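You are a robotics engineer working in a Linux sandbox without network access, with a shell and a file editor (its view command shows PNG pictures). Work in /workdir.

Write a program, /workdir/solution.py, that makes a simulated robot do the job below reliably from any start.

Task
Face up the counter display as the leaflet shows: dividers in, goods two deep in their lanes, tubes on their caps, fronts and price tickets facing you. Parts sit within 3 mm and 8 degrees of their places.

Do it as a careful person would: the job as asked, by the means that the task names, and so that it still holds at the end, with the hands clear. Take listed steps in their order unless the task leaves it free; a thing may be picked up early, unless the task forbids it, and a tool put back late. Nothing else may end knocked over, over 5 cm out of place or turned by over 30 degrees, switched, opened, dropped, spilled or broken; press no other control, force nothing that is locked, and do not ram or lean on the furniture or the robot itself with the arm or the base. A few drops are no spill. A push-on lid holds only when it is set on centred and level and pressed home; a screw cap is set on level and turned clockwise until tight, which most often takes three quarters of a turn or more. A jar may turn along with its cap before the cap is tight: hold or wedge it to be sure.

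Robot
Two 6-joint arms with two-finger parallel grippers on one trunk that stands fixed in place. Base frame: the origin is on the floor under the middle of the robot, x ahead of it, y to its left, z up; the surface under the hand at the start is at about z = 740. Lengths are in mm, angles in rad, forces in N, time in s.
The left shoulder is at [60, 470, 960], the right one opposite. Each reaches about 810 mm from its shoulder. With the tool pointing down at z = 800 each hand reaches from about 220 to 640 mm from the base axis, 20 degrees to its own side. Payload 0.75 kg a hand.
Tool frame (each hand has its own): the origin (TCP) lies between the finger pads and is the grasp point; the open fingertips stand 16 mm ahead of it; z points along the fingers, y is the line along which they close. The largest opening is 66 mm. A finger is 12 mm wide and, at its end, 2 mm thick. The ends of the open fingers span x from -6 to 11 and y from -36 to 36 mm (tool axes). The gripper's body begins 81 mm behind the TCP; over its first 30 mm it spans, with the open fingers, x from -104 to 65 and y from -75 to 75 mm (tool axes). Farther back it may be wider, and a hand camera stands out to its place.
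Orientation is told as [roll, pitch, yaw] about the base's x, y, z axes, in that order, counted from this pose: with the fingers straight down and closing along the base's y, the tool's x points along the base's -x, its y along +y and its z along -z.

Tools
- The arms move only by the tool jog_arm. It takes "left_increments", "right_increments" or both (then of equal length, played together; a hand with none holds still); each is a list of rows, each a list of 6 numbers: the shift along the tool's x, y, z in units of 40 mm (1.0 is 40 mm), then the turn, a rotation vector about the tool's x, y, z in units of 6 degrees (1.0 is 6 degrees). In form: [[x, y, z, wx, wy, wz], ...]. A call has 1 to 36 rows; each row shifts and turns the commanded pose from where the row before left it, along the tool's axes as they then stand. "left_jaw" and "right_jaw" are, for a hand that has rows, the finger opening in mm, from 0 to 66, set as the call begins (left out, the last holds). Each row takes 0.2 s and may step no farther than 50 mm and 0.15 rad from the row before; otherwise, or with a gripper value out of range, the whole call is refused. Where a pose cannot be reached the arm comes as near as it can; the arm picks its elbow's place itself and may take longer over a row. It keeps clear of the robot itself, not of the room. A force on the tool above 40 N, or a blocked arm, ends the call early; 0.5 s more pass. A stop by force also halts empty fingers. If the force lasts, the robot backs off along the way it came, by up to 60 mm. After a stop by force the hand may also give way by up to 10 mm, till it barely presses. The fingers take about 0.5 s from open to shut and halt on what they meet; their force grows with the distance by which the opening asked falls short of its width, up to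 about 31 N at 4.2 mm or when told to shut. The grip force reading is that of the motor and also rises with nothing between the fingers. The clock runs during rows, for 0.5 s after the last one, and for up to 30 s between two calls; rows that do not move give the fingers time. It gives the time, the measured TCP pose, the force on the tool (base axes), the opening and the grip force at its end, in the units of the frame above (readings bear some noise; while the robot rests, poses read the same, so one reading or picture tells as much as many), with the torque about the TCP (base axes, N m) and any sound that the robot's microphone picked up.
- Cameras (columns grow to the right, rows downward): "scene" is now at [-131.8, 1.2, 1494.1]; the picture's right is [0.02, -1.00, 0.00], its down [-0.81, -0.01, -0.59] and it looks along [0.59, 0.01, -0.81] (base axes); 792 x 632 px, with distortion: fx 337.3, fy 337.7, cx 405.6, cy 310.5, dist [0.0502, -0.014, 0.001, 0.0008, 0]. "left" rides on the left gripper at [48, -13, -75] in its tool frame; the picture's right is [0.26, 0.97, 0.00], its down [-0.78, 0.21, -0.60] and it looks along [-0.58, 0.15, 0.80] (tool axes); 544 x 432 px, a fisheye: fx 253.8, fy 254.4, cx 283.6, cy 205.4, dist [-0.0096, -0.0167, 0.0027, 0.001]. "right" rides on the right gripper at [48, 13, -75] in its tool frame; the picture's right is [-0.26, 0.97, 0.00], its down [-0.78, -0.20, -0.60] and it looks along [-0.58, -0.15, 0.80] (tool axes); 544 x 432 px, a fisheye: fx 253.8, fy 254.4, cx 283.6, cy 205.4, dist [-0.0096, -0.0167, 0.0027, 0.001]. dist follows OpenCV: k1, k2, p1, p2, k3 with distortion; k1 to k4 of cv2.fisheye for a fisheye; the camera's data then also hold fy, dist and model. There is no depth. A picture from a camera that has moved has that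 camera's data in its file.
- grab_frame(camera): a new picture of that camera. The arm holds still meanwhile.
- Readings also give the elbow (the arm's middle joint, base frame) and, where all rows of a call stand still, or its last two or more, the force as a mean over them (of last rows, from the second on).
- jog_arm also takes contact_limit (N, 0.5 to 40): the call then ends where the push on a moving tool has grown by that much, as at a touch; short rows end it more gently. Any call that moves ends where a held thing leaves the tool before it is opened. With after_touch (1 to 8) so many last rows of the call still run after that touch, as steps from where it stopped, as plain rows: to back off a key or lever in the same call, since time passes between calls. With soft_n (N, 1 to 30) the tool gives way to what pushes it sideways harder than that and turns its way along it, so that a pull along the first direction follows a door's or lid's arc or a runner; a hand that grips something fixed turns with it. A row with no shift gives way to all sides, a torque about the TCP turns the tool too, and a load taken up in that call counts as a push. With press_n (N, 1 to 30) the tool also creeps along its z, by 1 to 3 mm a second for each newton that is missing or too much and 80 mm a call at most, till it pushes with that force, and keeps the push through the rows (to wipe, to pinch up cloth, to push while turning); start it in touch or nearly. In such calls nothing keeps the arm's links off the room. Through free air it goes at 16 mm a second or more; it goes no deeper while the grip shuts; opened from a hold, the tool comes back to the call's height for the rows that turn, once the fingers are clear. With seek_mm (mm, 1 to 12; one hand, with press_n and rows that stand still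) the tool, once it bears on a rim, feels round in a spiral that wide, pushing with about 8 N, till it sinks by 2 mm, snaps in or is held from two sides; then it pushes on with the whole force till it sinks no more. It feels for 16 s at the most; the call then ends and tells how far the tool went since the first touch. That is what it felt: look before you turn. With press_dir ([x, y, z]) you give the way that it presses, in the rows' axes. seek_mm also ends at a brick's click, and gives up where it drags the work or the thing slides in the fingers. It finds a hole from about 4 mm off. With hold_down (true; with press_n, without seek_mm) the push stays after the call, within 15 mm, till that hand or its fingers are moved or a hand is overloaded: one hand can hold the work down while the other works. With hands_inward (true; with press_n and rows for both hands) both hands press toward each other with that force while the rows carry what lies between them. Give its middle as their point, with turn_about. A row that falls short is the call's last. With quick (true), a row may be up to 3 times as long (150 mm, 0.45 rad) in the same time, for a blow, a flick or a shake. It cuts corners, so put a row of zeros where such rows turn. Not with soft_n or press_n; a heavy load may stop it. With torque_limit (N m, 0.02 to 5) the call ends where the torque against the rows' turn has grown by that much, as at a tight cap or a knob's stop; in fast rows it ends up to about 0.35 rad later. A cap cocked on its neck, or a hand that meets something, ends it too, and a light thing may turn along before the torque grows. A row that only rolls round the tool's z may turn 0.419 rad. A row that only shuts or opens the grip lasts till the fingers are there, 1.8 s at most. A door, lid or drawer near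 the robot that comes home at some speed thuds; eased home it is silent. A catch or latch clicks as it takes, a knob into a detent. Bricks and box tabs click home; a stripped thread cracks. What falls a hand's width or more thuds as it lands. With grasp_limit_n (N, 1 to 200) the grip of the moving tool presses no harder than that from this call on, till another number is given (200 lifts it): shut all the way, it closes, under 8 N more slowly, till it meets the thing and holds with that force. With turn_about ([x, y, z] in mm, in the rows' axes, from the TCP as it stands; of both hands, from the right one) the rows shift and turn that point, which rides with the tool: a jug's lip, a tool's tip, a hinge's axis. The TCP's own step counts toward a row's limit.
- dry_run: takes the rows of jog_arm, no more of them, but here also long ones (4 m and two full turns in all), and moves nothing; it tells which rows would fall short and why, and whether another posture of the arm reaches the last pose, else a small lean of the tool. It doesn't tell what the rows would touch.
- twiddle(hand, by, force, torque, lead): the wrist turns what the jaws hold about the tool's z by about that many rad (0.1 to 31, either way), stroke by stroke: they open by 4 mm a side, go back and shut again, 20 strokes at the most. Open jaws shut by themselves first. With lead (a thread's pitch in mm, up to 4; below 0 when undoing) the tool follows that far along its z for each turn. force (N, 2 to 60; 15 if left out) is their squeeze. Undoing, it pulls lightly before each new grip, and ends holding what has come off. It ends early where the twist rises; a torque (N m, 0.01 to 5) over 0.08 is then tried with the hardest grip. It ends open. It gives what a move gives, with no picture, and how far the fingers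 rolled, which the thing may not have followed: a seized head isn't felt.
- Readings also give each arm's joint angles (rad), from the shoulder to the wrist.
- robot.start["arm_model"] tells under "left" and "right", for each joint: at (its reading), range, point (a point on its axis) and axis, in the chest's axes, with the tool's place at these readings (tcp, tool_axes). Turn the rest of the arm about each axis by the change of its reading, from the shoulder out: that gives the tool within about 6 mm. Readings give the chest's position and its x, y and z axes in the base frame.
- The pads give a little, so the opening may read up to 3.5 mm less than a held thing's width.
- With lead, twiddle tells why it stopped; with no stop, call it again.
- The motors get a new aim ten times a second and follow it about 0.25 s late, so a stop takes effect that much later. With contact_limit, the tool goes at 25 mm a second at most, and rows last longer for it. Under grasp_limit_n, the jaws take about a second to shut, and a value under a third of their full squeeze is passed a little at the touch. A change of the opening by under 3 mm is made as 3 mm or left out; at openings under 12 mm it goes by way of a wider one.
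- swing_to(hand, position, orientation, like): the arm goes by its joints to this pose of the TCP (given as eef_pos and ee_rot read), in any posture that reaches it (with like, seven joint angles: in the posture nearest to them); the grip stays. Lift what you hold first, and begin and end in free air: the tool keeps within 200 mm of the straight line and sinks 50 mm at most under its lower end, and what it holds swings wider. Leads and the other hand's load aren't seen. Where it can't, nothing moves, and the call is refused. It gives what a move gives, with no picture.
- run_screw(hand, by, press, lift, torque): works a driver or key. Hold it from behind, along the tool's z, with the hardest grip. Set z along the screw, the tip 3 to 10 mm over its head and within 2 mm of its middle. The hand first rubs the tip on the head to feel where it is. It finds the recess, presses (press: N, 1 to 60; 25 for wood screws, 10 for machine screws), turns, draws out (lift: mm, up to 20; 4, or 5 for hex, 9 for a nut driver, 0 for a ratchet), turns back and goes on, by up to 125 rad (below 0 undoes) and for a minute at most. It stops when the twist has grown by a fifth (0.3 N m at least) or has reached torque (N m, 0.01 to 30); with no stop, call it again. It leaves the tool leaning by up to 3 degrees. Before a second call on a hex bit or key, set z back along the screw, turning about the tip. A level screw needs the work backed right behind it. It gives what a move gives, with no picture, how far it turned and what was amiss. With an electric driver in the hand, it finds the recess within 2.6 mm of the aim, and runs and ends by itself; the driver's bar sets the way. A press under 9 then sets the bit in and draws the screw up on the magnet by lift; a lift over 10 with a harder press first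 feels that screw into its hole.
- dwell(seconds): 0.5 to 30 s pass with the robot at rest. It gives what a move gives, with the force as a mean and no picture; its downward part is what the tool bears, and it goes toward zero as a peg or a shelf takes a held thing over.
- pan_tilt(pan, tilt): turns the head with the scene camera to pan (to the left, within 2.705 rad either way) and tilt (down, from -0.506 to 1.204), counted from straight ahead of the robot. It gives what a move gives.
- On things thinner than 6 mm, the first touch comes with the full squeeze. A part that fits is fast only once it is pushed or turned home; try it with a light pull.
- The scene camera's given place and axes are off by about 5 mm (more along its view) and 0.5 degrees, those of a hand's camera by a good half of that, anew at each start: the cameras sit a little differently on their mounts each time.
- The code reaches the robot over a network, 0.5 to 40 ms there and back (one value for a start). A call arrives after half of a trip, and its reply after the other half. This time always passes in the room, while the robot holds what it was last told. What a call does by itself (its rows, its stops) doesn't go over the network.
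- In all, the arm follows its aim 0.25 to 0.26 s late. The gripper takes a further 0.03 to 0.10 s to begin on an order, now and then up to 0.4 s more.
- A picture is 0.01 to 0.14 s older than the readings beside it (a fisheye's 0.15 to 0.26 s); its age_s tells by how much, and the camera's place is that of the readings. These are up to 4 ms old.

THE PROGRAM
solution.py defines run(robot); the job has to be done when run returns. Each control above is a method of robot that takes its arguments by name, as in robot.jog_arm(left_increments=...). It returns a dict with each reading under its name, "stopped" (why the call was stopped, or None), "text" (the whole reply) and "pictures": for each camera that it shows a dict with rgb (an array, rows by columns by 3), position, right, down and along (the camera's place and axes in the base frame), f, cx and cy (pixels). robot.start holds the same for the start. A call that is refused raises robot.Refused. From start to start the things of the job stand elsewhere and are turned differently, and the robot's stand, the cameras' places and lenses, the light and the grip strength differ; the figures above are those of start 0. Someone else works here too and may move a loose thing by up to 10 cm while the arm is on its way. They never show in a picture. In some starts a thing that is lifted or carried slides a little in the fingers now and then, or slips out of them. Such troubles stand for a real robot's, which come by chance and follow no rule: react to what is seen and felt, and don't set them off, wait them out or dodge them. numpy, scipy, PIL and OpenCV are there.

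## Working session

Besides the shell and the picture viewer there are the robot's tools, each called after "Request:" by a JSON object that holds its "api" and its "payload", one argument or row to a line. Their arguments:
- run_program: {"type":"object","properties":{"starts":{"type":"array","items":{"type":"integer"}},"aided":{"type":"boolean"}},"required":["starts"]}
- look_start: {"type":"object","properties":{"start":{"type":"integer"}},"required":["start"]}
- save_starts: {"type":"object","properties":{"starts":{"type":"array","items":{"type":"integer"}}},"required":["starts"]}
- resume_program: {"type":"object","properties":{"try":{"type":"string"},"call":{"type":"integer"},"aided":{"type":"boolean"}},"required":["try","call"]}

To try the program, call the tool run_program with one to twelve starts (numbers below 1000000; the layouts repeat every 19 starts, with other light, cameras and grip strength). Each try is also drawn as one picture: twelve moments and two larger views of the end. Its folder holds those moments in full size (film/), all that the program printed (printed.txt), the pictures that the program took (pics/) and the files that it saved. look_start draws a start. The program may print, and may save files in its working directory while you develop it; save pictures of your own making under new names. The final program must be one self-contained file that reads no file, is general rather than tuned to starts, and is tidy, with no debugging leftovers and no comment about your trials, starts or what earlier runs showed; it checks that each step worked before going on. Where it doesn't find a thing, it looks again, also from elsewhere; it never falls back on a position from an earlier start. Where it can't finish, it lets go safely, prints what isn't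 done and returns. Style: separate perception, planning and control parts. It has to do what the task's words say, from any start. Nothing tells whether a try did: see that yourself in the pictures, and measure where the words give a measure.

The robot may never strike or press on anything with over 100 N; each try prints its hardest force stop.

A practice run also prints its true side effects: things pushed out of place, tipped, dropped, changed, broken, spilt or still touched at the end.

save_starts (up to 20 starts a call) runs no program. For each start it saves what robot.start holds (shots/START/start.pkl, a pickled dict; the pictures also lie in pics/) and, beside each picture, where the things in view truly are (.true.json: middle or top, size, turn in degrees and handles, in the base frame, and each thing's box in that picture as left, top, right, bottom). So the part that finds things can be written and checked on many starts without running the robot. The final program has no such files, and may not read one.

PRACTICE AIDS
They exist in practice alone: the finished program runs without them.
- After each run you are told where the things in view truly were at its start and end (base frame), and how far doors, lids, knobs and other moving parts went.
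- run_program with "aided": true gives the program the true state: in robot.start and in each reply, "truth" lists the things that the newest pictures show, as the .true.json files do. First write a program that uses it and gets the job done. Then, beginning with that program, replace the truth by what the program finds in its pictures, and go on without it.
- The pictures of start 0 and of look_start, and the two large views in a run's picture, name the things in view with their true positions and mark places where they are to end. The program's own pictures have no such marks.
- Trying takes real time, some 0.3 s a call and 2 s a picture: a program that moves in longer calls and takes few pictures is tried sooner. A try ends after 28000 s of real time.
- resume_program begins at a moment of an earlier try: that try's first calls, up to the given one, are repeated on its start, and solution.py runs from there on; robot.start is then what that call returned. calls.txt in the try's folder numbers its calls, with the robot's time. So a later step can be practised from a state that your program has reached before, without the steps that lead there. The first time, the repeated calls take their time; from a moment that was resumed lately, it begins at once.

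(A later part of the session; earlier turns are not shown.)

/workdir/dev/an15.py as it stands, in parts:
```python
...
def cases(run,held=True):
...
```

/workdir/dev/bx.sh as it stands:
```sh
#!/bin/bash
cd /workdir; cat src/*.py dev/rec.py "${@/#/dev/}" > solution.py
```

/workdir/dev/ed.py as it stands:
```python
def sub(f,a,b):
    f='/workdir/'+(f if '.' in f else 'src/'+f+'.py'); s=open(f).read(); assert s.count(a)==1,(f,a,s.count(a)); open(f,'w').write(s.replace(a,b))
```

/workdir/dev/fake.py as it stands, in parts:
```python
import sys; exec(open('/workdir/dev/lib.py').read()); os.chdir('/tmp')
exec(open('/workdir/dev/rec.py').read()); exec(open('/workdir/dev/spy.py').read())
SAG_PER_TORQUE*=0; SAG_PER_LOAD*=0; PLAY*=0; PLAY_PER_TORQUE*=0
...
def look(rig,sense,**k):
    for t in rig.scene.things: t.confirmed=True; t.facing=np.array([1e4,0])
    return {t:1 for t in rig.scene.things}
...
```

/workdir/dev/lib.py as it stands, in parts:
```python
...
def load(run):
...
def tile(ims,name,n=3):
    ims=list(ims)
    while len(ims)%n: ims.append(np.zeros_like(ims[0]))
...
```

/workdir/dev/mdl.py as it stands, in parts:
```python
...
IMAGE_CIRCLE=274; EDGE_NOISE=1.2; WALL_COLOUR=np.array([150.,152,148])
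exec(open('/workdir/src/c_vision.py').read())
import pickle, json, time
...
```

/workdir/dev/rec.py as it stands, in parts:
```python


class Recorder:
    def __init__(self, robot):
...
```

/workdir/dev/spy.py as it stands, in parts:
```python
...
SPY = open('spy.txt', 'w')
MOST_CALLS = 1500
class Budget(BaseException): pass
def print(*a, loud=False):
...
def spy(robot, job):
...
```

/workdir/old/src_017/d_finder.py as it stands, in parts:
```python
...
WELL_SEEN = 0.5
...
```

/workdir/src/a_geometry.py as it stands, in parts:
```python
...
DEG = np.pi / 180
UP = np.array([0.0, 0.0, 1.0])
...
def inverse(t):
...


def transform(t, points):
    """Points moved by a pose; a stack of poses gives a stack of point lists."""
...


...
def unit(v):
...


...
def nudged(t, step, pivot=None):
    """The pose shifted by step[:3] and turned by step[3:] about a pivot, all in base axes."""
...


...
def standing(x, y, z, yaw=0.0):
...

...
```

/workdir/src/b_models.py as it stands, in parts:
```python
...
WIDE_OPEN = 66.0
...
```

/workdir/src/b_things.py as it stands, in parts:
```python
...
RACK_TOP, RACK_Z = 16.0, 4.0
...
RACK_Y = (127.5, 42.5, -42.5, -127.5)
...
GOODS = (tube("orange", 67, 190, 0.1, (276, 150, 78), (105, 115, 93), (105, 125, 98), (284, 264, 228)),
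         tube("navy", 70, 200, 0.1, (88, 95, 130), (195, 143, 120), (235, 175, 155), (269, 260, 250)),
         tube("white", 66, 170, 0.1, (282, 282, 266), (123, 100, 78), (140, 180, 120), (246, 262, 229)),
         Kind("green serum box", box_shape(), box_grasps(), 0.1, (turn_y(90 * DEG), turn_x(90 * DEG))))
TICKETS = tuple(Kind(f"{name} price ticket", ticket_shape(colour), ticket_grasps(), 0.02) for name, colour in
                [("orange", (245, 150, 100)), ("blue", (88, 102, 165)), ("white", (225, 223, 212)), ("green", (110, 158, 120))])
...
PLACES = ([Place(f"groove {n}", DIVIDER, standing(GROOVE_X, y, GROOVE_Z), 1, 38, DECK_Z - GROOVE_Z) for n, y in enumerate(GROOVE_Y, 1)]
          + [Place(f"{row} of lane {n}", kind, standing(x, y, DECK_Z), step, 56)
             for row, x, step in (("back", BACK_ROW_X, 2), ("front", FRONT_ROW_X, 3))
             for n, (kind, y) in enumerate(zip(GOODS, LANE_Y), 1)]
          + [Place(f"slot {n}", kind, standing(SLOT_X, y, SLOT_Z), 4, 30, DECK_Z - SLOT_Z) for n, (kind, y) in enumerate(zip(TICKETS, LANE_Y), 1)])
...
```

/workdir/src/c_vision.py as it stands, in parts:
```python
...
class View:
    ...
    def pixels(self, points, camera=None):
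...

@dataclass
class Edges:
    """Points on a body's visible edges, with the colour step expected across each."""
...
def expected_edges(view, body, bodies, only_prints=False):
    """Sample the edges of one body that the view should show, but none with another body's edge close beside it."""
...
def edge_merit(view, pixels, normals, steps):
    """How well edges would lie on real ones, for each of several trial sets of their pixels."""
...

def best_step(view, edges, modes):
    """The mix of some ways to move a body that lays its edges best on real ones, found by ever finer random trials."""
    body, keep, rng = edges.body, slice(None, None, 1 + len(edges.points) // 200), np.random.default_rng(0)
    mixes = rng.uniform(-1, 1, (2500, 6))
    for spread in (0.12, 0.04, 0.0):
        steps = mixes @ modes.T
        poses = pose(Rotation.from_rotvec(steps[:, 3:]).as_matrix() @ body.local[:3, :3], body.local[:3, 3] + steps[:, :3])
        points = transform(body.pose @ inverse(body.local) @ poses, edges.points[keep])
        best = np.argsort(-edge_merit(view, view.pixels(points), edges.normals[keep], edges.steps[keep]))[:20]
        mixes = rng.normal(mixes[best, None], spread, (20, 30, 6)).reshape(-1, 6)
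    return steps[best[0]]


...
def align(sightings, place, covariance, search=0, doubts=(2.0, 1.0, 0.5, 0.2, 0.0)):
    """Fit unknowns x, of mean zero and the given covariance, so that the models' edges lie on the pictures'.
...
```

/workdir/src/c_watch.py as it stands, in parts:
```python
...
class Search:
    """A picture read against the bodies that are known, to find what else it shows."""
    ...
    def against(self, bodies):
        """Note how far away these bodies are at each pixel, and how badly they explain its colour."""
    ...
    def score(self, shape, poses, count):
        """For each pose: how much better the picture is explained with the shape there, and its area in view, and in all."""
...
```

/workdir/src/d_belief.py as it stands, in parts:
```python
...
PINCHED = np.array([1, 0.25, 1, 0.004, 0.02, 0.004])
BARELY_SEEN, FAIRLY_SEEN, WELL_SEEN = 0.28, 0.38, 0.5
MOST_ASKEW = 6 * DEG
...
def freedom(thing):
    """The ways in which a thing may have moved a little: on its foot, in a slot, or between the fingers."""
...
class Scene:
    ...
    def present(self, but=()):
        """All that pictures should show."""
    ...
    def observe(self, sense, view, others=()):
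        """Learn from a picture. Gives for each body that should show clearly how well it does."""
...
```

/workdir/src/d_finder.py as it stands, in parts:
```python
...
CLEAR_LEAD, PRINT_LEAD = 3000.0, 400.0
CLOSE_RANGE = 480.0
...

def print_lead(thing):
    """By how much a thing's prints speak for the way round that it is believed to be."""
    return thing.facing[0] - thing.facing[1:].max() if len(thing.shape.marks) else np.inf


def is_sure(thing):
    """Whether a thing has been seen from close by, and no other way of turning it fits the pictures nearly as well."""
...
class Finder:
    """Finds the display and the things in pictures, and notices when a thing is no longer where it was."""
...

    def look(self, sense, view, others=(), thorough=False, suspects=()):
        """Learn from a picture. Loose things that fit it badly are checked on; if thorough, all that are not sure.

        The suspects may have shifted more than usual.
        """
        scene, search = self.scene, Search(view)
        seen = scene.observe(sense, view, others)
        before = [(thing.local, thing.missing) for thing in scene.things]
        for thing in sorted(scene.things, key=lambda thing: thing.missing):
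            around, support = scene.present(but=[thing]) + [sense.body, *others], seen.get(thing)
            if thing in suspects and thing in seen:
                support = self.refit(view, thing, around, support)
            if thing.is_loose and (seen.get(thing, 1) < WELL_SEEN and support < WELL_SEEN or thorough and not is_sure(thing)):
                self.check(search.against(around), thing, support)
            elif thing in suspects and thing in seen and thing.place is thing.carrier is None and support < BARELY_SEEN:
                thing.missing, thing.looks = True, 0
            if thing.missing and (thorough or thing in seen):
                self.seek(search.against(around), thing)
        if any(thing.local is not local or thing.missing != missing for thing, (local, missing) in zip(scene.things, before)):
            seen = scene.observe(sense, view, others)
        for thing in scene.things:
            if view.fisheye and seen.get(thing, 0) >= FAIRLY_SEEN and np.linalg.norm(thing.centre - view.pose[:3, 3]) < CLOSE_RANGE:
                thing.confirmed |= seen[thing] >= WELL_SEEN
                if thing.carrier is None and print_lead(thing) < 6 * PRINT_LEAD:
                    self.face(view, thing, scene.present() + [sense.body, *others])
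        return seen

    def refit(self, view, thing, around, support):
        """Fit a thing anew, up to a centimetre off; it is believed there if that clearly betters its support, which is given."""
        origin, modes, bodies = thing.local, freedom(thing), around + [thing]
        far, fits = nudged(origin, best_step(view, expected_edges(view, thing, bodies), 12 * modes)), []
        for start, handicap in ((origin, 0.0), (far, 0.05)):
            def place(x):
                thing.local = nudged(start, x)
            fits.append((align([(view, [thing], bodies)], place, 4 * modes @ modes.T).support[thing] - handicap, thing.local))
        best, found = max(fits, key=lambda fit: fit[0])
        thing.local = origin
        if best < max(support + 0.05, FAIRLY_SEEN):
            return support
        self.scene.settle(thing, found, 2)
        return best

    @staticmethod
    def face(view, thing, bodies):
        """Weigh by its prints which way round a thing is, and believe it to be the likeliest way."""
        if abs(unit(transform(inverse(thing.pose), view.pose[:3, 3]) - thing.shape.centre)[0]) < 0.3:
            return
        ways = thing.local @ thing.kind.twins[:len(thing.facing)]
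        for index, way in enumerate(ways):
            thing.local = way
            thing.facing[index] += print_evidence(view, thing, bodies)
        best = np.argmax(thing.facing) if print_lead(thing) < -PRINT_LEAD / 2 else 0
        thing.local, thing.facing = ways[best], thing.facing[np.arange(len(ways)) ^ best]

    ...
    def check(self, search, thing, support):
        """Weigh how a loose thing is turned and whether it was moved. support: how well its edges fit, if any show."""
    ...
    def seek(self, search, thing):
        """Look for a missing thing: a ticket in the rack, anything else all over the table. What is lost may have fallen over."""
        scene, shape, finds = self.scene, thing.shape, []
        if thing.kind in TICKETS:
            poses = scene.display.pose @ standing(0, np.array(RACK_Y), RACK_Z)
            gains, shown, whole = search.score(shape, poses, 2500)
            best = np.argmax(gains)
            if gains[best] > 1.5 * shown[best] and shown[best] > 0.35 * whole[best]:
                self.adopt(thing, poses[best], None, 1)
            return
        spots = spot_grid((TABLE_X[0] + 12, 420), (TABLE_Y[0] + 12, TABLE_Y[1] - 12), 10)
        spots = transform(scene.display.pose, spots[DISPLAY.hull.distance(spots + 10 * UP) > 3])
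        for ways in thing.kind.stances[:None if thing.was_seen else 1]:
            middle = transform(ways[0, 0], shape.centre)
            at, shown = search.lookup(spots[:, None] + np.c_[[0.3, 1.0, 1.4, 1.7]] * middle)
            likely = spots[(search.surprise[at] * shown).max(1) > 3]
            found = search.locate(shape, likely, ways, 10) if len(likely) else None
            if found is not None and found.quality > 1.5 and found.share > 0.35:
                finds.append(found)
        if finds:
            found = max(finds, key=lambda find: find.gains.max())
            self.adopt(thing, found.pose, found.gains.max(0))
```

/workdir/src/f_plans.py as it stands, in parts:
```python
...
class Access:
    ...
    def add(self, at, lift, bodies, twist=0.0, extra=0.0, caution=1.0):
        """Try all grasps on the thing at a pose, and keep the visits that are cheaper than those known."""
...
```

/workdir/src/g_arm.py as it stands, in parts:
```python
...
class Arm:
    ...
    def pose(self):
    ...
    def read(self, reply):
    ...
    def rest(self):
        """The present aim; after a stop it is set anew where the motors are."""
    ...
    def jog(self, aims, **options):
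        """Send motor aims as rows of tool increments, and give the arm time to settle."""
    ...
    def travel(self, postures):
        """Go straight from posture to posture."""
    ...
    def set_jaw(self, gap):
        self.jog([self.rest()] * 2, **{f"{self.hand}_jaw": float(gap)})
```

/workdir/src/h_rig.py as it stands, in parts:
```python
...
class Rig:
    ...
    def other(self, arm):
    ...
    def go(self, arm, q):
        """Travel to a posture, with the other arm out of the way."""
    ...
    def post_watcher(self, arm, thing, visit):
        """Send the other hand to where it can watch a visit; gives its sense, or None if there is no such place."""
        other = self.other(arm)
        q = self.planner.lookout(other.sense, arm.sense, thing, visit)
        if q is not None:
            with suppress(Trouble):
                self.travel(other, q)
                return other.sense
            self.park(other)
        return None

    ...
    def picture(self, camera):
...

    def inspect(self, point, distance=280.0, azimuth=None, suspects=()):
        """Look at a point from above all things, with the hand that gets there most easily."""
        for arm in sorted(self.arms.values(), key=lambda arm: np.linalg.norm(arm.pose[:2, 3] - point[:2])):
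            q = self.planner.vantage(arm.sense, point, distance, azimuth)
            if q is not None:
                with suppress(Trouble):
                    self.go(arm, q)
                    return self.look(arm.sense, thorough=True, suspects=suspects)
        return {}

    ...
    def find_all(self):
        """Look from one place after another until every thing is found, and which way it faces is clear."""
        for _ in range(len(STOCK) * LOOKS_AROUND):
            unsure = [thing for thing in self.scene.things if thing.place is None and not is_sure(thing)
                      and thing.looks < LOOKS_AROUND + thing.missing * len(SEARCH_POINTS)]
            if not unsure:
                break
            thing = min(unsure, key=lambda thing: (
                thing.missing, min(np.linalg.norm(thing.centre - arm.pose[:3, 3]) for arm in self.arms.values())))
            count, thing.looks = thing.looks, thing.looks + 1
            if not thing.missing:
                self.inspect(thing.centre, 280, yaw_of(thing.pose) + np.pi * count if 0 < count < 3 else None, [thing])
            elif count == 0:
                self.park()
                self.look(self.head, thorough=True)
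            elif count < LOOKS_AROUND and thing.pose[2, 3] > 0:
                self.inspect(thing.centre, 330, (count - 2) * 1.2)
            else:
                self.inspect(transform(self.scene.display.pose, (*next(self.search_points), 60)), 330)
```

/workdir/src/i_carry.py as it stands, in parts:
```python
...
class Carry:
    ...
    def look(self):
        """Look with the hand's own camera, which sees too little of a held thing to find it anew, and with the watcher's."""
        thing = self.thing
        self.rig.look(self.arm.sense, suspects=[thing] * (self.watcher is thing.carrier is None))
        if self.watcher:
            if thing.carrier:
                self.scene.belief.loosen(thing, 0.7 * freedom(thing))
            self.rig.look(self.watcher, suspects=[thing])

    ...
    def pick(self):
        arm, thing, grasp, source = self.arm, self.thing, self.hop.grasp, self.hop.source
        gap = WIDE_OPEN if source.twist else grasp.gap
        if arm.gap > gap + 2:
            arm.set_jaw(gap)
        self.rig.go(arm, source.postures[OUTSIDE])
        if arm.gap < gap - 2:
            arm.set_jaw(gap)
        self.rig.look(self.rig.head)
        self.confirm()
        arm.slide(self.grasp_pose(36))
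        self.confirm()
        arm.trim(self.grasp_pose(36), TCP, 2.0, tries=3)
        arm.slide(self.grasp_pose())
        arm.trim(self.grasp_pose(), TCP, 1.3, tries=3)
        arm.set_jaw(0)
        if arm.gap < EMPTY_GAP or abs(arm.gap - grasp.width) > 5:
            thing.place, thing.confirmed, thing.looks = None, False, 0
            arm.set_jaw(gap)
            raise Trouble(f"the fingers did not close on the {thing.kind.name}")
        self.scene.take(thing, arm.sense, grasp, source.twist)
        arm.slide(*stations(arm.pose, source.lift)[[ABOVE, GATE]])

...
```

```bash
cd /workdir/dev && cat > e_.py <<'E'
from ed import sub
import re
s=open('/workdir/src/c_vision.py').read()
a=s[s.index('def best_step('):s.index('@dataclass\nclass Fit:')]
sub('c_vision',a,'''def likely_steps(view, edges, modes, count=4):
    """A few unlike mixes of some ways to move a body that lay its edges well on real ones, found by random trials."""
    body, keep = edges.body, slice(None, None, 1 + len(edges.points) // 200)
    steps = np.random.default_rng(0).uniform(-1, 1, (5000, 6)) @ modes.T
    poses = pose(Rotation.from_rotvec(steps[:, 3:]).as_matrix() @ body.local[:3, :3], body.local[:3, 3] + steps[:, :3])
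    points = transform(body.pose @ inverse(body.local) @ poses, edges.points[keep])
    merit = edge_merit(view, view.pixels(points), edges.normals[keep], edges.steps[keep])
    for _ in range(count):
        best = np.argmax(merit)
        merit[np.linalg.norm(points - points[best], axis=2).mean(1) < 3.5] = -np.inf
        yield steps[best]


''')
sub('d_belief','''BARELY_SEEN, FAIRLY_SEEN, WELL_SEEN = 0.28, 0.38, 0.5''','''BARELY_SEEN, FAIRLY_SEEN, WELL_SEEN, PLAINLY_SEEN = 0.28, 0.38, 0.5, 0.7''')
s=open('/workdir/src/d_finder.py').read()
a=s[s.index('    def look(self'):s.index('    @staticmethod\n    def face')]
sub('d_finder',a,'''    def look(self, sense, view, others=(), suspect=None, only=False, thorough=False):
        """Learn from a picture. Loose things that fit it badly are checked on; if thorough, all that are not sure.

        The suspect may have shifted more than usual; with only, no other thing is checked on.
        """
        scene, search = self.scene, Search(view)
        seen = scene.observe(sense, view, others)
        before = [(thing.local, thing.missing) for thing in scene.things]
        for thing in [suspect] if only else sorted(scene.things, key=lambda thing: thing.missing):
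            around, support = scene.present(but=[thing]) + [sense.body, *others], seen.get(thing)
            if thing is suspect and seen.get(thing, 1) < PLAINLY_SEEN:
                support = self.refit(view, thing, around, support)
            if thing.is_loose and (seen.get(thing, 1) < WELL_SEEN and support < WELL_SEEN or thorough and not is_sure(thing)):
                self.check(search.against(around), thing, support)
            elif thing is suspect and thing in seen and thing.place is thing.carrier is None and support < BARELY_SEEN:
                thing.missing, thing.looks = True, 0
            if thing.missing and (thorough or thing in seen):
                self.seek(search.against(around), thing)
        if any(thing.local is not local or thing.missing != missing for thing, (local, missing) in zip(scene.things, before)):
            seen = scene.observe(sense, view, others)
        for thing in scene.things:
            if view.fisheye and seen.get(thing, 0) >= FAIRLY_SEEN and np.linalg.norm(thing.centre - view.pose[:3, 3]) < CLOSE_RANGE:
                thing.confirmed |= seen[thing] >= WELL_SEEN
                if thing.carrier is None and print_lead(thing) < 6 * PRINT_LEAD:
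                    self.face(view, thing, scene.present() + [sense.body, *others])
        return seen

    def refit(self, view, thing, around, support):
        """Fit a thing anew, up to a centimetre off; it is believed there if that clearly betters its support, which is given.

        A ticket seen edge-on would fit in many ways.
        """
        if thing.kind in TICKETS and facing_share(view, thing) < 0.5:
            return support
        origin, modes, bodies, fits = thing.local, freedom(thing), around + [thing], []
        slides = 12 * modes * ([1, 0, 1, 0, 1, 0] if thing.carrier else 1)
        for step in [np.zeros(6), *likely_steps(view, expected_edges(view, thing, bodies), slides)]:
            def place(x):
                thing.local = nudged(nudged(origin, step), x)
            fit = align([(view, [thing], bodies)], place, 2 * modes @ modes.T)
            fits.append((fit.support[thing] * min(fit.count[thing] / 25, 1) - 0.12 * step.any(), thing.local))
        best, found = max(fits, key=lambda fit: fit[0])
        thing.local = origin
        if best < max(support + 0.06, FAIRLY_SEEN):
            return support
        self.scene.settle(thing, found, 2)
        return best

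''')
sub('d_finder','''        if abs(unit(transform(inverse(thing.pose), view.pose[:3, 3]) - thing.shape.centre)[0]) < 0.3:''','''        if facing_share(view, thing) < 0.3:''')
sub('d_finder','''def print_lead(thing):
    """By how much a thing's prints speak for the way round that it is believed to be."""
    return thing.facing[0] - thing.facing[1:].max() if len(thing.shape.marks) else np.inf
''','''def facing_share(view, thing):
    """How squarely a camera looks at a thing's front or back: 1 from straight ahead, 0 from edge-on."""
    return abs(unit(transform(inverse(thing.pose), view.pose[:3, 3]) - thing.shape.centre)[0])


def print_lead(thing):
    """By how much their prints speak for the way round that goods are believed to be."""
    return thing.facing[0] - thing.facing[1:].max() if thing.kind in GOODS else np.inf
''')
sub('d_finder','''            poses = scene.display.pose @ standing(0, np.array(RACK_Y), RACK_Z)
            gains, shown, whole = search.score(shape, poses, 2500)
            best = np.argmax(gains)
''','''            yaws = np.repeat([0, np.pi], len(RACK_Y))
            poses = scene.display.pose @ standing(0, np.tile(RACK_Y, 2), RACK_Z, yaws)
            gains, shown, whole = search.score(shape, poses, 2500)
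            best = np.argmax(gains - CLEAR_LEAD * (yaws > 0))
''')
sub('h_rig','''    def inspect(self, point, distance=280.0, azimuth=None, suspects=()):''','''    def inspect(self, point, distance=280.0, azimuth=None, suspect=None):''')
sub('h_rig','''                    self.go(arm, q)
                    return self.look(arm.sense, thorough=True, suspects=suspects)''','''                    self.go(arm, q)
                    arm.open()
                    return self.look(arm.sense, suspect=suspect, thorough=True)''')
sub('h_rig','''if 0 < count < 3 else None, [thing])''','''if 0 < count < 3 else None, thing)''')
sub('h_rig','''                self.travel(other, q)
                return other.sense''','''                self.travel(other, q)
                other.open()
                return other.sense''')
sub('g_arm','''        self.jog([self.rest()] * 2, **{f"{self.hand}_jaw": float(gap)})
''','''        self.jog([self.rest()] * 2, **{f"{self.hand}_jaw": float(gap)})

    def open(self, gap=WIDE_OPEN):
        if self.gap < gap - 2:
            self.set_jaw(gap)
''')
sub('i_carry','''        if arm.gap < gap - 2:
            arm.set_jaw(gap)
''','''        arm.open(gap)
''')
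sub('i_carry','''        self.rig.look(self.arm.sense, suspects=[thing] * (self.watcher is thing.carrier is None))''','''        self.rig.look(self.arm.sense, suspect=thing if self.watcher is thing.carrier is None else None)''')
sub('i_carry','''            self.rig.look(self.watcher, suspects=[thing])''','''            self.rig.look(self.watcher, suspect=thing, only=True)''')
E
python e_.py && grep -n "suspects" ../src/*.py fake.py spy.py; cat > an17.py <<'E'
exec(open('/workdir/dev/an15.py').read().split("if __name__")[0])
import sys
class S:
    def settle(self,t,at,sp): t.local=at
F=Finder(S()); held=sys.argv[2]=='h'; res={}
for k,(tag,v,t,al) in enumerate(cases(sys.argv[1],held)):
    if k%int(sys.argv[3]): continue
    o=t.local; P=t.shape.hull.points; c0=transform(t.pose,P); out=[]
    if held: R=t.carrier.pose[:3,:3]; down=unit((R.T@-UP)*[1,0,1]); tests=[nudged(o,np.r_[-sl*down,0,rot*DEG,0],np.zeros(3)) for sl,rot in ((0,0),(5,3),(5,-4),(6,13),(10,-8))]
    else:
        t.place=next(p for p in PLACES if p.kind is t.kind); tests=[o]+[nudged(o,np.array(s)) for s in ((3,3,0,0,0,.05),(-5,2,0,0,0,-.1))]*(t.kind in GOODS)
    for j,st in enumerate(tests):
        t.local=st; s0,n0=support(v,t,al,.5); s1=F.refit(v,t,al,s0) if s0<PLAINLY_SEEN else s0
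        e=np.linalg.norm(transform(t.pose,P)-c0,axis=1).max(); res.setdefault((t.kind.name,j),[]).append(e); out.append('%2.0f>%2.0f/%3.1f'%(99*s0,99*s1,e))
    if max(float(x.split('/')[1]) for x in out)>2.5: print(tag.ljust(6),t.kind.name[:8],n0,' | '.join(out))
for k in sorted({k for k,j in res}): print(k,len(res[k,0]),[np.percentile(res[k,j],[50,90]).round(1).tolist() for j in range(5) if (k,j) in res])
E
python an17.py 019 h 1; python an17.py 019 r 1
```

```text
0#56   blue pri 65 98>98/0.1 | 40>86/0.7 | 13>92/2.9 | 30>86/0.9 | 17>86/1.6
2#103  orange p 43 96>96/0.1 | 47>85/0.9 | 28>84/0.2 | 16>85/1.0 |  9>82/2.6
2#141  green pr 49 93>93/0.1 | 40>89/3.7 | 32>81/1.0 | 37>81/1.4 |  9>81/0.3
2#151  green pr 45 93>93/0.2 | 35>83/1.6 | 36>79/1.5 | 35>84/2.5 | 13>82/2.7
2#184  lane div 57 50>50/0.2 | 23>23/8.3 | 20>38/1.7 | 15>15/21.7 |  7> 7/19.1
4#50   white pr 50 78>78/0.1 | 43>70/2.0 | 29>69/1.1 | 20>70/0.8 | 21>43/5.0
5#53   blue pri 57 98>98/0.3 | 45>95/2.9 | 26>86/0.6 | 24>87/0.6 | 10>87/0.8
5#93   white pr 47 89>89/0.1 | 36>74/1.1 | 36>79/2.3 | 27>73/3.6 | 27>79/2.0
5#100  white pr 42 89>89/0.1 | 39>67/3.9 | 30>76/1.7 | 38>75/2.1 | 24>76/0.9
5#104  white pr 42 80>80/0.1 | 43>68/0.4 | 31>73/3.0 | 25>67/1.6 | 13>65/4.8
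5#142  orange p 43 97>97/0.1 | 39>85/0.3 | 30>86/0.7 | 18>85/0.4 | 11>85/2.8
5#182  green pr 50 87>87/0.1 | 49>73/2.3 | 39>70/4.1 | 33>71/2.0 | 15>76/2.7
blue price ticket 7 [[0.1, 0.2], [0.7, 2.3], [1.3, 2.6], [0.9, 1.7], [1.1, 2.0]]
green price ticket 8 [[0.1, 0.2], [1.4, 2.9], [1.1, 2.2], [1.4, 2.2], [1.7, 2.7]]
lane divider 2 [[0.2, 0.2], [4.8, 7.6], [1.5, 1.7], [11.5, 19.7], [10.3, 17.3]]
orange price ticket 8 [[0.1, 0.1], [1.0, 1.6], [0.8, 1.4], [0.8, 1.4], [0.8, 2.6]]
white price ticket 9 [[0.1, 0.2], [2.0, 2.7], [1.7, 2.5], [1.3, 2.6], [2.2, 4.9]]
blue price ticket 6 [[0.1, 0.2]]
green price ticket 6 [[0.0, 0.1]]
lane divider 2 [[0.2, 0.2]]
orange price ticket 6 [[0.1, 0.1]]
white price ticket 6 [[0.1, 0.1]]
```

```bash
cd /workdir/dev && python - <<'E'
from ed import sub
sub('d_finder','place, 2 * modes @ modes.T)','place, 4 * modes @ modes.T)')
sub('dev/spy.py','MOST_CALLS = 1500','MOST_CALLS = 1700')
E
cd /workdir && dev/bx.sh spy.py
```

```text
(no output)
```

Request:
{"api": "run_program", "payload": {
  "starts": [1,3,4,5,6],
  "aided": true
}}

```text
start 1: the program ran to its end; ended at 2891 s after 1359 calls; force stops 0; side effects: none; picture: runs/020_start1/film.png
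truly, at the start (base frame, mm): lane divider middle [330.0, 83.0, 767.0], turned 26.0 degrees; lane divider middle [450.0, -35.0, 767.0], turned 174.0 degrees; lane divider middle [346.0, -231.0, 767.0], turned 100.0 degrees; orange tube middle [614.0, 401.0, 835.0], turned 157.0 degrees; orange tube middle [713.0, -161.0, 835.0], turned 104.0 degrees; orange price ticket middle [408.0, -127.0, 770.0], turned -90.0 degrees; navy tube middle [520.0, -287.0, 840.0], turned -144.0 degrees; navy tube middle [447.0, 462.0, 840.0], turned 155.0 degrees; blue price ticket middle [408.0, 43.0, 770.0], turned -90.0 degrees; white tube middle [432.0, 263.0, 825.0], turned -160.0 degrees; white tube middle [337.0, -67.0, 825.0], turned -136.0 degrees; white price ticket middle [408.0, 128.0, 770.0], turned -90.0 degrees; green serum box middle [681.0, -467.0, 807.0], turned 57.0 degrees; green serum box middle [350.0, 395.0, 807.0], turned 176.0 degrees; green price ticket middle [408.0, -42.0, 770.0], turned -90.0 degrees
truly, at the end (base frame, mm): lane divider middle [576.0, 0.0, 787.0], turned 90.0 degrees; lane divider middle [576.0, 80.0, 787.0], turned -90.0 degrees; lane divider middle [576.0, -80.0, 787.0], turned -90.0 degrees; orange tube middle [601.0, 120.0, 865.0], turned -90.0 degrees; orange tube middle [544.0, 118.0, 865.0], turned -90.0 degrees; orange price ticket middle [490.0, 120.0, 784.0], turned -90.0 degrees; navy tube middle [602.0, 41.0, 870.0], turned -89.0 degrees; navy tube middle [546.0, 40.0, 870.0], turned -90.0 degrees; blue price ticket middle [490.0, 40.0, 784.0], turned -90.0 degrees; white tube middle [544.0, -39.0, 855.0], turned -90.0 degrees; white tube middle [601.0, -39.0, 855.0], turned -90.0 degrees; white price ticket middle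 [492.0, -40.0, 784.0], turned -90.0 degrees; green serum box middle [545.0, -119.0, 837.0], turned -90.0 degrees; green serum box middle [600.0, -119.0, 837.0], turned -90.0 degrees; green price ticket middle [490.0, -120.0, 784.0], turned -90.0 degrees
The display is faced up.
END calls 1359 hops 29 t 2891 real 3129 cpu 597

start 3: the program ran to its end; ended at 2370 s after 1069 calls; force stops 0; side effects: none; picture: runs/020_start3/film.png
truly, at the start (base frame, mm): lane divider middle [300.0, 331.0, 767.0], turned 133.0 degrees; lane divider middle [398.0, 132.0, 767.0], turned 0.0 degrees; lane divider middle [327.0, -159.0, 767.0], turned 15.0 degrees; orange tube middle [289.0, 432.0, 835.0], turned -45.0 degrees; orange tube middle [661.0, -116.0, 835.0], turned 108.0 degrees; orange price ticket middle [358.0, -27.0, 770.0], turned -90.0 degrees; navy tube middle [546.0, -304.0, 840.0], turned 123.0 degrees; navy tube middle [402.0, 321.0, 840.0], turned -87.0 degrees; blue price ticket middle [358.0, 143.0, 770.0], turned -90.0 degrees; white tube middle [637.0, 301.0, 825.0], turned 97.0 degrees; white tube middle [366.0, -420.0, 825.0], turned -25.0 degrees; white price ticket middle [358.0, 228.0, 770.0], turned -90.0 degrees; green serum box middle [426.0, -256.0, 807.0], turned -117.0 degrees; green serum box middle [451.0, 503.0, 807.0], turned -103.0 degrees; green price ticket middle [358.0, 58.0, 770.0], turned -90.0 degrees
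truly, at the end (base frame, mm): lane divider middle [526.0, 180.0, 787.0], turned 90.0 degrees; lane divider middle [526.0, 100.0, 787.0], turned -90.0 degrees; lane divider middle [525.0, 21.0, 787.0], turned 90.0 degrees; orange tube middle [550.0, 219.0, 865.0], turned -90.0 degrees; orange tube middle [493.0, 219.0, 865.0], turned -90.0 degrees; orange price ticket middle [440.0, 221.0, 784.0], turned -90.0 degrees; navy tube middle [495.0, 140.0, 870.0], turned -90.0 degrees; navy tube middle [550.0, 139.0, 870.0], turned -87.0 degrees; blue price ticket middle [440.0, 141.0, 784.0], turned -90.0 degrees; white tube middle [495.0, 60.0, 855.0], turned -90.0 degrees; white tube middle [551.0, 60.0, 855.0], turned -90.0 degrees; white price ticket middle [440.0, 61.0, 784.0], turned -90.0 degrees; green serum box middle [552.0, -19.0, 837.0], turned -90.0 degrees; green serum box middle [495.0, -19.0, 837.0], turned -90.0 degrees; green price ticket middle [440.0, -19.0, 784.0], turned -90.0 degrees
The display is faced up.
END calls 1069 hops 26 t 2370 real 2600 cpu 461

start 4: the program ran to its end; ended at 1959 s after 885 calls; force stops 0; side effects: none; picture: runs/020_start4/film.png
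truly, at the start (base frame, mm): lane divider middle [276.0, 94.0, 767.0], turned 12.0 degrees; lane divider middle [403.0, 158.0, 767.0], turned -19.0 degrees; lane divider middle [306.0, -191.0, 767.0], turned -63.0 degrees; orange tube middle [405.0, 484.0, 835.0], turned -67.0 degrees; orange tube middle [473.0, -146.0, 835.0], turned 2.0 degrees; orange price ticket middle [358.0, -28.0, 770.0], turned -90.0 degrees; navy tube middle [593.0, -164.0, 840.0], turned -84.0 degrees; navy tube middle [402.0, 346.0, 840.0], turned 76.0 degrees; blue price ticket middle [358.0, 142.0, 770.0], turned -90.0 degrees; white tube middle [549.0, 372.0, 825.0], turned -27.0 degrees; white tube middle [625.0, 0.0, 825.0], turned 143.0 degrees; white price ticket middle [358.0, 227.0, 770.0], turned -90.0 degrees; green serum box middle [378.0, -295.0, 807.0], turned -90.0 degrees; green serum box middle [390.0, 609.0, 807.0], turned 43.0 degrees; green price ticket middle [358.0, 57.0, 770.0], turned -90.0 degrees
truly, at the end (base frame, mm): lane divider middle [526.0, 180.0, 787.0], turned -90.0 degrees; lane divider middle [526.0, 100.0, 787.0], turned 90.0 degrees; lane divider middle [526.0, 20.0, 787.0], turned 90.0 degrees; orange tube middle [550.0, 220.0, 865.0], turned -90.0 degrees; orange tube middle [493.0, 221.0, 865.0], turned -90.0 degrees; orange price ticket middle [440.0, 220.0, 784.0], turned -90.0 degrees; navy tube middle [495.0, 140.0, 870.0], turned -91.0 degrees; navy tube middle [551.0, 140.0, 870.0], turned -91.0 degrees; blue price ticket middle [440.0, 141.0, 784.0], turned -90.0 degrees; white tube middle [495.0, 60.0, 855.0], turned -89.0 degrees; white tube middle [550.0, 61.0, 855.0], turned -89.0 degrees; white price ticket middle [440.0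, 61.0, 784.0], turned -90.0 degrees; green serum box middle [552.0, -20.0, 837.0], turned -90.0 degrees; green serum box middle [494.0, -21.0, 837.0], turned -90.0 degrees; green price ticket middle [440.0, -21.0, 784.0], turned -90.0 degrees
The display is faced up.
END calls 885 hops 22 t 1959 real 2212 cpu 377

start 5: the program ran to its end; ended at 2170 s after 951 calls; force stops 0; side effects: none; picture: runs/020_start5/film.png
truly, at the start (base frame, mm): lane divider middle [351.0, 35.0, 767.0], turned -171.0 degrees; lane divider middle [344.0, -185.0, 767.0], turned -136.0 degrees; lane divider middle [368.0, -503.0, 767.0], turned 27.0 degrees; orange tube middle [413.0, 144.0, 835.0], turned 36.0 degrees; orange tube middle [687.0, -306.0, 835.0], turned -177.0 degrees; orange price ticket middle [408.0, -278.0, 770.0], turned -90.0 degrees; navy tube middle [643.0, -427.0, 840.0], turned 64.0 degrees; navy tube middle [491.0, 245.0, 840.0], turned 29.0 degrees; blue price ticket middle [408.0, -108.0, 770.0], turned -90.0 degrees; white tube middle [633.0, 128.0, 825.0], turned 42.0 degrees; white tube middle [524.0, -562.0, 825.0], turned 122.0 degrees; white price ticket middle [408.0, -23.0, 770.0], turned -90.0 degrees; green serum box middle [473.0, -438.0, 807.0], turned 119.0 degrees; green serum box middle [506.0, 337.0, 807.0], turned -129.0 degrees; green price ticket middle [408.0, -193.0, 770.0], turned -90.0 degrees
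truly, at the end (base frame, mm): lane divider middle [576.0, -70.0, 787.0], turned 90.0 degrees; lane divider middle [576.0, -230.0, 787.0], turned -90.0 degrees; lane divider middle [575.0, -149.0, 787.0], turned 90.0 degrees; orange tube middle [599.0, -30.0, 865.0], turned -89.0 degrees; orange tube middle [544.0, -31.0, 865.0], turned -90.0 degrees; orange price ticket middle [490.0, -31.0, 784.0], turned -90.0 degrees; navy tube middle [600.0, -108.0, 870.0], turned -89.0 degrees; navy tube middle [544.0, -110.0, 870.0], turned -90.0 degrees; blue price ticket middle [490.0, -111.0, 784.0], turned -90.0 degrees; white tube middle [544.0, -190.0, 855.0], turned -90.0 degrees; white tube middle [601.0, -189.0, 855.0], turned -90.0 degrees; white price ticket middle [490.0, -190.0, 784.0], turned -90.0 degrees; green serum box middle [600.0, -270.0, 837.0], turned -90.0 degrees; green serum box middle [545.0, -268.0, 837.0], turned -90.0 degrees; green price ticket middle [490.0, -270.0, 784.0], turned -90.0 degrees
Trying anew, for the right arm finds no free way.
STOPPED 467 jog_arm stopped in row 8 (right hand): the held thing left the tool; the commanded pose is now the measured one
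Trying anew, for the right arm was stopped: stopped in row 8 (right hand): the held thing left the tool; the commanded pose is now the measured one.
The display is faced up.
END calls 951 hops 27 t 2170 real 2371 cpu 403

start 6: the program ran to its end; ended at 1978 s after 881 calls; force stops 0; side effects: none; picture: runs/020_start6/film.png
truly, at the start (base frame, mm): lane divider middle [340.0, 151.0, 767.0], turned 156.0 degrees; lane divider middle [339.0, 11.0, 767.0], turned -50.0 degrees; lane divider middle [356.0, -108.0, 767.0], turned 33.0 degrees; orange tube middle [496.0, 178.0, 835.0], turned -13.0 degrees; orange tube middle [545.0, -554.0, 835.0], turned -78.0 degrees; orange price ticket middle [408.0, -227.0, 770.0], turned -90.0 degrees; navy tube middle [451.0, -125.0, 840.0], turned -86.0 degrees; navy tube middle [594.0, 315.0, 840.0], turned -92.0 degrees; blue price ticket middle [408.0, -57.0, 770.0], turned -90.0 degrees; white tube middle [526.0, 418.0, 825.0], turned -71.0 degrees; white tube middle [513.0, -420.0, 825.0], turned 95.0 degrees; white price ticket middle [408.0, 28.0, 770.0], turned -90.0 degrees; green serum box middle [391.0, -380.0, 807.0], turned -100.0 degrees; green serum box middle [360.0, 333.0, 807.0], turned -74.0 degrees; green price ticket middle [408.0, -142.0, 770.0], turned -90.0 degrees
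truly, at the end (base frame, mm): lane divider middle [575.0, -19.0, 787.0], turned 90.0 degrees; lane divider middle [576.0, -179.0, 787.0], turned -90.0 degrees; lane divider middle [575.0, -99.0, 787.0], turned 90.0 degrees; orange tube middle [601.0, 19.0, 865.0], turned -90.0 degrees; orange tube middle [543.0, 20.0, 865.0], turned -94.0 degrees; orange price ticket middle [490.0, 20.0, 784.0], turned -90.0 degrees; navy tube middle [601.0, -58.0, 870.0], turned -86.0 degrees; navy tube middle [545.0, -60.0, 870.0], turned -90.0 degrees; blue price ticket middle [490.0, -60.0, 784.0], turned -90.0 degrees; white tube middle [601.0, -140.0, 855.0], turned -92.0 degrees; white tube middle [545.0, -140.0, 855.0], turned -90.0 degrees; white price ticket middle [490.0, -140.0, 784.0], turned -90.0 degrees; green serum box middle [602.0, -220.0, 837.0], turned -90.0 degrees; green serum box middle [544.0, -221.0, 837.0], turned -90.0 degrees; green price ticket middle [490.0, -220.0, 784.0], turned -90.0 degrees
The display is faced up.
END calls 881 hops 23 t 1978 real 2214 cpu 342
```

```bash
cd /workdir && rm -rf old/src_020 && cp -r src old/src_020 && for s in 1 3 4 5 6; do echo "=== $s"; grep -E "TROUBLE|JUMP|TURN|LOST|DIVERT|False" runs/020_start$s/spy.txt | cut -c1-185; tail -18 runs/020_start$s/spy.txt | grep -E "lane" | awk '{printf "%s%s b(%s %s) t(%s %s %s) | ", substr($1,1,1),$4,$6,$7,$11,$12,$14}'; echo; done
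```

```text
=== 1
  #13 r d 0.3/0.4 [D80 ld36]  [ld JUMP 14] 3.0s
  #91 r d 0.4/0.1 [D86 *ld65] err 1.8 -1.1 1.2 yaw 0.2 tilt 0/1.0 at 147.3 80.9 97.8 in hand 10.1 0.1 9.4|0.3 -1.0 0.1 [ld JUMP 14] 1.3s
  #1082 l d 0.4/0.1 [D69 *ot81] err 0.0 -2.1 0.1 yaw -2.1 tilt 1/0.3 at -105.4 39.7 51.1 in hand 0.2 -0.1 5.5|-0.1 -0.1 0.2 [ot JUMP 6] 1.4s
  #1116 r d 1.3/0.2 [D94 *ot88] err -2.5 -0.6 0.9 yaw 0.2 tilt 6/5.7 at 139.1 147.2 113.4 in hand -0.9 -0.2 -1.5|-0.6 5.5 0.3 [ot JUMP 7] 1.0s
b1 b(0.4 -0.4) t(0.7 0.0 0/0) | b2 b(1.2 0.4) t(1.7 1.0 1/0) | b3 b(-0.0 0.9) t(0.7 1.0 0/0) | b4 b(-2.1 1.1) t(-1.7 1.0 0/0) | f1 b(-0.0 -2.1) t(0.6 -2.0 0/0) | f2 b(2.3 -0.3) t(2.6 0.0 0/0) | f3 b(0.4 0.3) t(0.6 1.0 0/0) | f4 b(-0.1 0.6) t(0.2 1.0 0/0) | 
=== 3
b1 b(-0.7 -1.1) t(-0.3 -1.0 0/0) | b2 b(-1.0 -0.4) t(-0.3 -0.9 3/0) | b3 b(0.4 0.4) t(0.7 0.0 0/0) | b4 b(-0.3 0.6) t(0.3 1.0 0/0) | f1 b(-0.4 -1.3) t(-0.4 -1.0 0/0) | f2 b(0.7 -0.9) t(1.6 0.0 0/0) | f3 b(1.8 -0.1) t(1.6 0.0 0/0) | f4 b(-0.1 0.9) t(0.2 1.0 0/0) | 
=== 4
  #26 l d 1.1/0.3 []  [gsb TURN 180] 0.5s
  #45 r d 1.3/0.1 [D88 *ld71] err 0.3 -0.4 0.3 yaw -0.0 tilt 5/4.7 at 158.5 79.7 98.9 in hand -3.5 -0.6 11.0|0.2 4.1 -0.1 [ld JUMP 10] 2.1s
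  #152 r d 1.0/0.1 [D80 *ld68] err 0.2 -0.1 0.5 yaw 0.2 tilt 13/12.2 at 142.9 -79.0 88.6 in hand -8.1 -0.3 6.1|0.2 11.7 0.0 [ld JUMP 8] 1.6s
  #202 r d 1.2/0.3 [D90 *wt73] err 0.3 0.8 -0.5 yaw -3.2 tilt 1/0.8 at -38.4 -264.4 51.6 in hand -5.7 0.3 3.7|-0.2 0.0 -0.4 [wt JUMP 5] 1.1s
  #259 l d 0.1/0.0 [D85 *ot70 gsb17] err -0.0 0.6 0.5 yaw 0.1 tilt 0/0.0 at 48.1 385.3 0.5 [gsb TURN 164] [gsb JUMP 15] 2.0s
  #299 l d 0.4/0.1 []  [gsb TURN 163] [gsb JUMP 14] 1.0s
b1 b(-0.1 0.0) t(-0.3 0.0 0/0) | b2 b(-0.2 0.0) t(0.7 -0.0 -1/0) | b3 b(0.1 1.1) t(-0.3 1.0 1/0) | b4 b(-0.0 -0.9) t(0.3 0.0 0/0) | f1 b(-1.2 0.4) t(-0.4 1.0 0/0) | f2 b(0.7 -0.2) t(1.6 -0.0 -1/0) | f3 b(1.1 0.3) t(1.6 0.0 1/0) | f4 b(-0.9 -1.4) t(-0.8 -1.0 0/0) | 
=== 5
  #15 r d 1.3/0.3 [D91 gsb16]  [gsb TURN 150] [gsb JUMP 38] 2.0s
  #20 r d 0.8/0.1 [D89]  [gsb TURN 149] [gsb JUMP 38] 1.6s
  TROUBLE #348 the right arm finds no free way
  TROUBLE #469 the right arm was stopped: stopped in row 8 (right hand): the held thing left the tool; the commanded pose is now the measured one
  #472 r d 0.7/0.1 [D74 gsb35]  [gsb TURN 163] [gsb JUMP 32] 1.9s
  #474 r d 0.3/0.0 [D84]  [gsb TURN 167] [gsb JUMP 14] 2.0s
b1 b(-2.0 0.3) t(-1.3 0.0 1/0) | b2 b(-1.0 1.8) t(-0.3 2.0 1/0) | b3 b(1.0 0.9) t(0.7 1.0 0/0) | b4 b(-1.7 0.2) t(-1.7 0.0 0/0) | f1 b(0.3 -0.4) t(0.6 -1.0 0/0) | f2 b(0.3 0.1) t(0.6 0.0 0/0) | f3 b(0.8 -0.5) t(0.6 0.0 0/0) | f4 b(0.3 1.6) t(0.2 2.0 0/0) | 
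=== 6
  #19 r d 0.4/0.2 [D78]  [gsb TURN 78] [gsb JUMP 8] 2.1s
  #22 l d 4.2/0.3 []  [gsb JUMP 11] 1.0s
b1 b(0.4 -0.8) t(0.7 -1.0 0/0) | b2 b(-0.8 1.8) t(0.7 2.1 4/0) | b3 b(0.7 -0.6) t(0.7 -0.0 -2/0) | b4 b(-0.1 -0.4) t(0.3 0.0 0/0) | f1 b(-0.6 0.1) t(-0.4 -0.1 -4/0) | f2 b(1.4 -0.3) t(1.6 0.0 0/0) | f3 b(1.5 -0.2) t(1.6 0.0 0/0) | f4 b(-0.5 -0.7) t(-0.8 -1.0 0/0) | 
```

View /workdir/runs/020_start5/film.png

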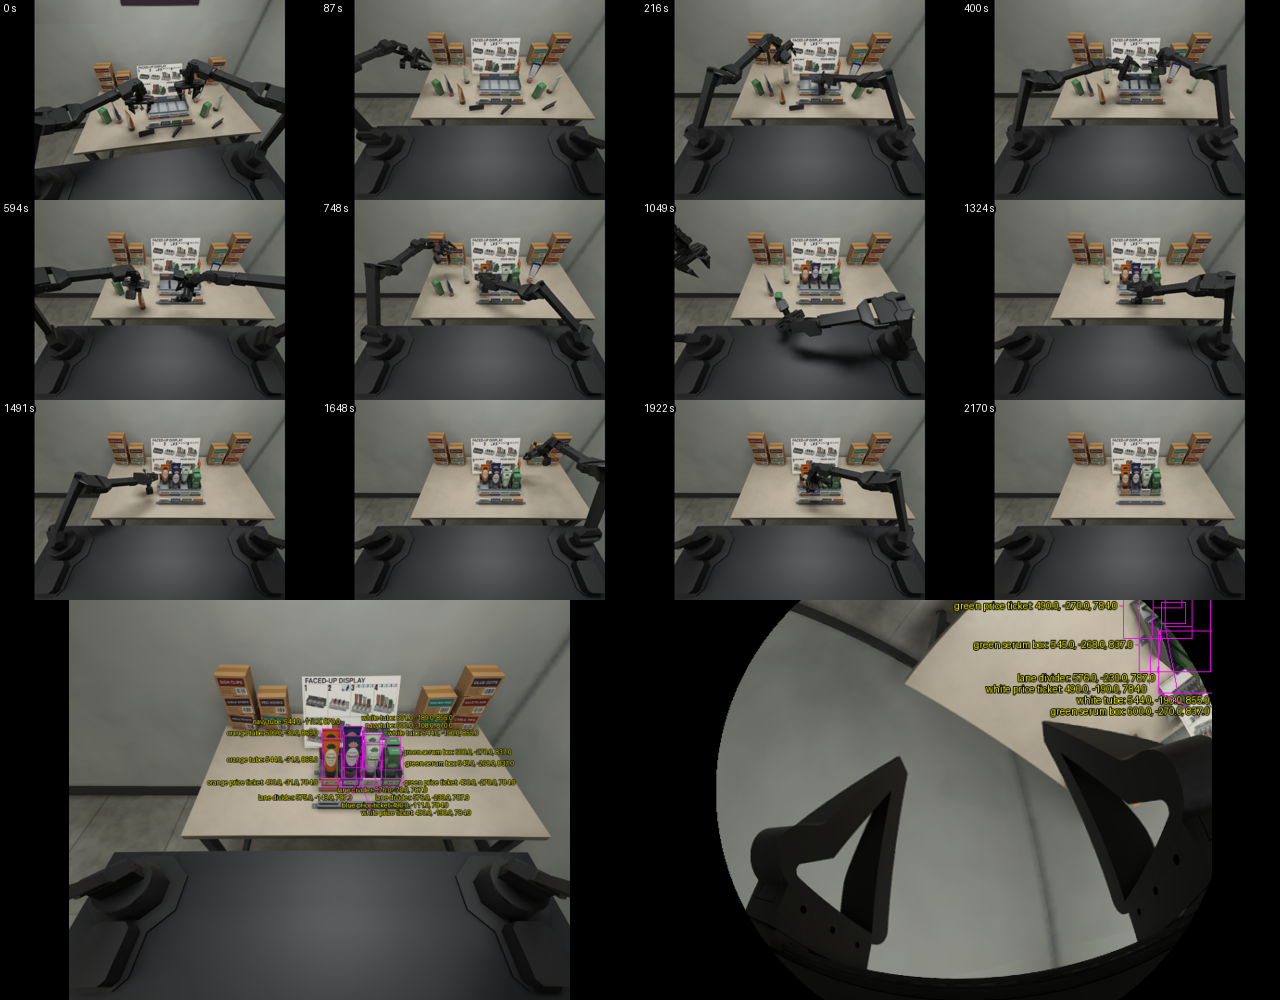

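```bash
cd /workdir && ls shots | head -30; ls shots/0 shots/0/* | head -20; python -c "
import json,glob
f=sorted(glob.glob('shots/0/**/*scene.true.json',recursive=True)+glob.glob('pics/*scene.true.json'))[0]; print(f)
d=json.load(open(f)); d=d if isinstance(d,list) else d.get('things',d)
seen=set()
for t in d:
    if t['name'] in seen: continue
    seen.add(t['name']); print(t)
"; grep -n "136\.\|193\." dev/*.py | head
```

```text
0
1
10
11
12
13
14
15
16
17
18
2
3
4
5
6
7
8
9
shots/0/start.pkl

shots/0:
pics
start.pkl

shots/0/pics:
000_left.json
000_left.png
000_left.true.json
000_right.json
000_right.png
000_right.true.json
000_scene.json
000_scene.png
000_scene.true.json
shots/0/pics/000_scene.true.json
{'name': 'lane divider', 'centre': [340.0, 142.0, 767.0], 'size': [16.0, 110.0, 55.0], 'yaw': -6.0, 'tilt': 0, 'foot_top_z': [740.0, 795.0], 'box': [332, 320, 376, 338]}
{'name': 'orange tube', 'centre': [466.0, 238.0, 835.0], 'size': [67.0, 47.0, 190.0], 'yaw': 28.0, 'tilt': 0, 'foot_top_z': [740.0, 930.0], 'box': [309, 252, 335, 302]}
{'name': 'orange price ticket', 'centre': [408.0, -178.0, 770.0], 'size': [70.0, 5.0, 52.0], 'yaw': -90.0, 'tilt': 0, 'foot_top_z': [744.0, 796.0], 'box': [461, 301, 491, 312]}
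{'name': 'navy tube', 'centre': [506.0, -303.0, 840.0], 'size': [70.0, 47.0, 200.0], 'yaw': -92.0, 'tilt': 0, 'foot_top_z': [740.0, 940.0], 'box': [506, 234, 550, 293]}
{'name': 'blue price ticket', 'centre': [408.0, -8.0, 770.0], 'size': [70.0, 5.0, 52.0], 'yaw': -90.0, 'tilt': 0, 'foot_top_z': [744.0, 796.0], 'box': [399, 300, 425, 311]}
{'name': 'white tube', 'centre': [346.0, 316.0, 825.0], 'size': [66.0, 47.0, 170.0], 'yaw': -166.0, 'tilt': 0, 'foot_top_z': [740.0, 910.0], 'box': [269, 279, 299, 338]}
{'name': 'white price ticket', 'centre': [408.0, 77.0, 770.0], 'size': [70.0, 5.0, 52.0], 'yaw': -90.0, 'tilt': 0, 'foot_top_z': [744.0, 796.0], 'box': [367, 299, 394, 311]}
{'name': 'green serum box', 'centre': [591.0, -327.0, 807.0], 'size': [50.0, 44.0, 135.0], 'yaw': -168.0, 'tilt': 0, 'foot_top_z': [740.0, 875.0], 'box': [507, 225, 540, 268]}
{'name': 'green price ticket', 'centre': [408.0, -93.0, 770.0], 'size': [70.0, 5.0, 52.0], 'yaw': -90.0, 'tilt': 0, 'foot_top_z': [744.0, 796.0], 'box': [430, 301, 458, 312]}
```

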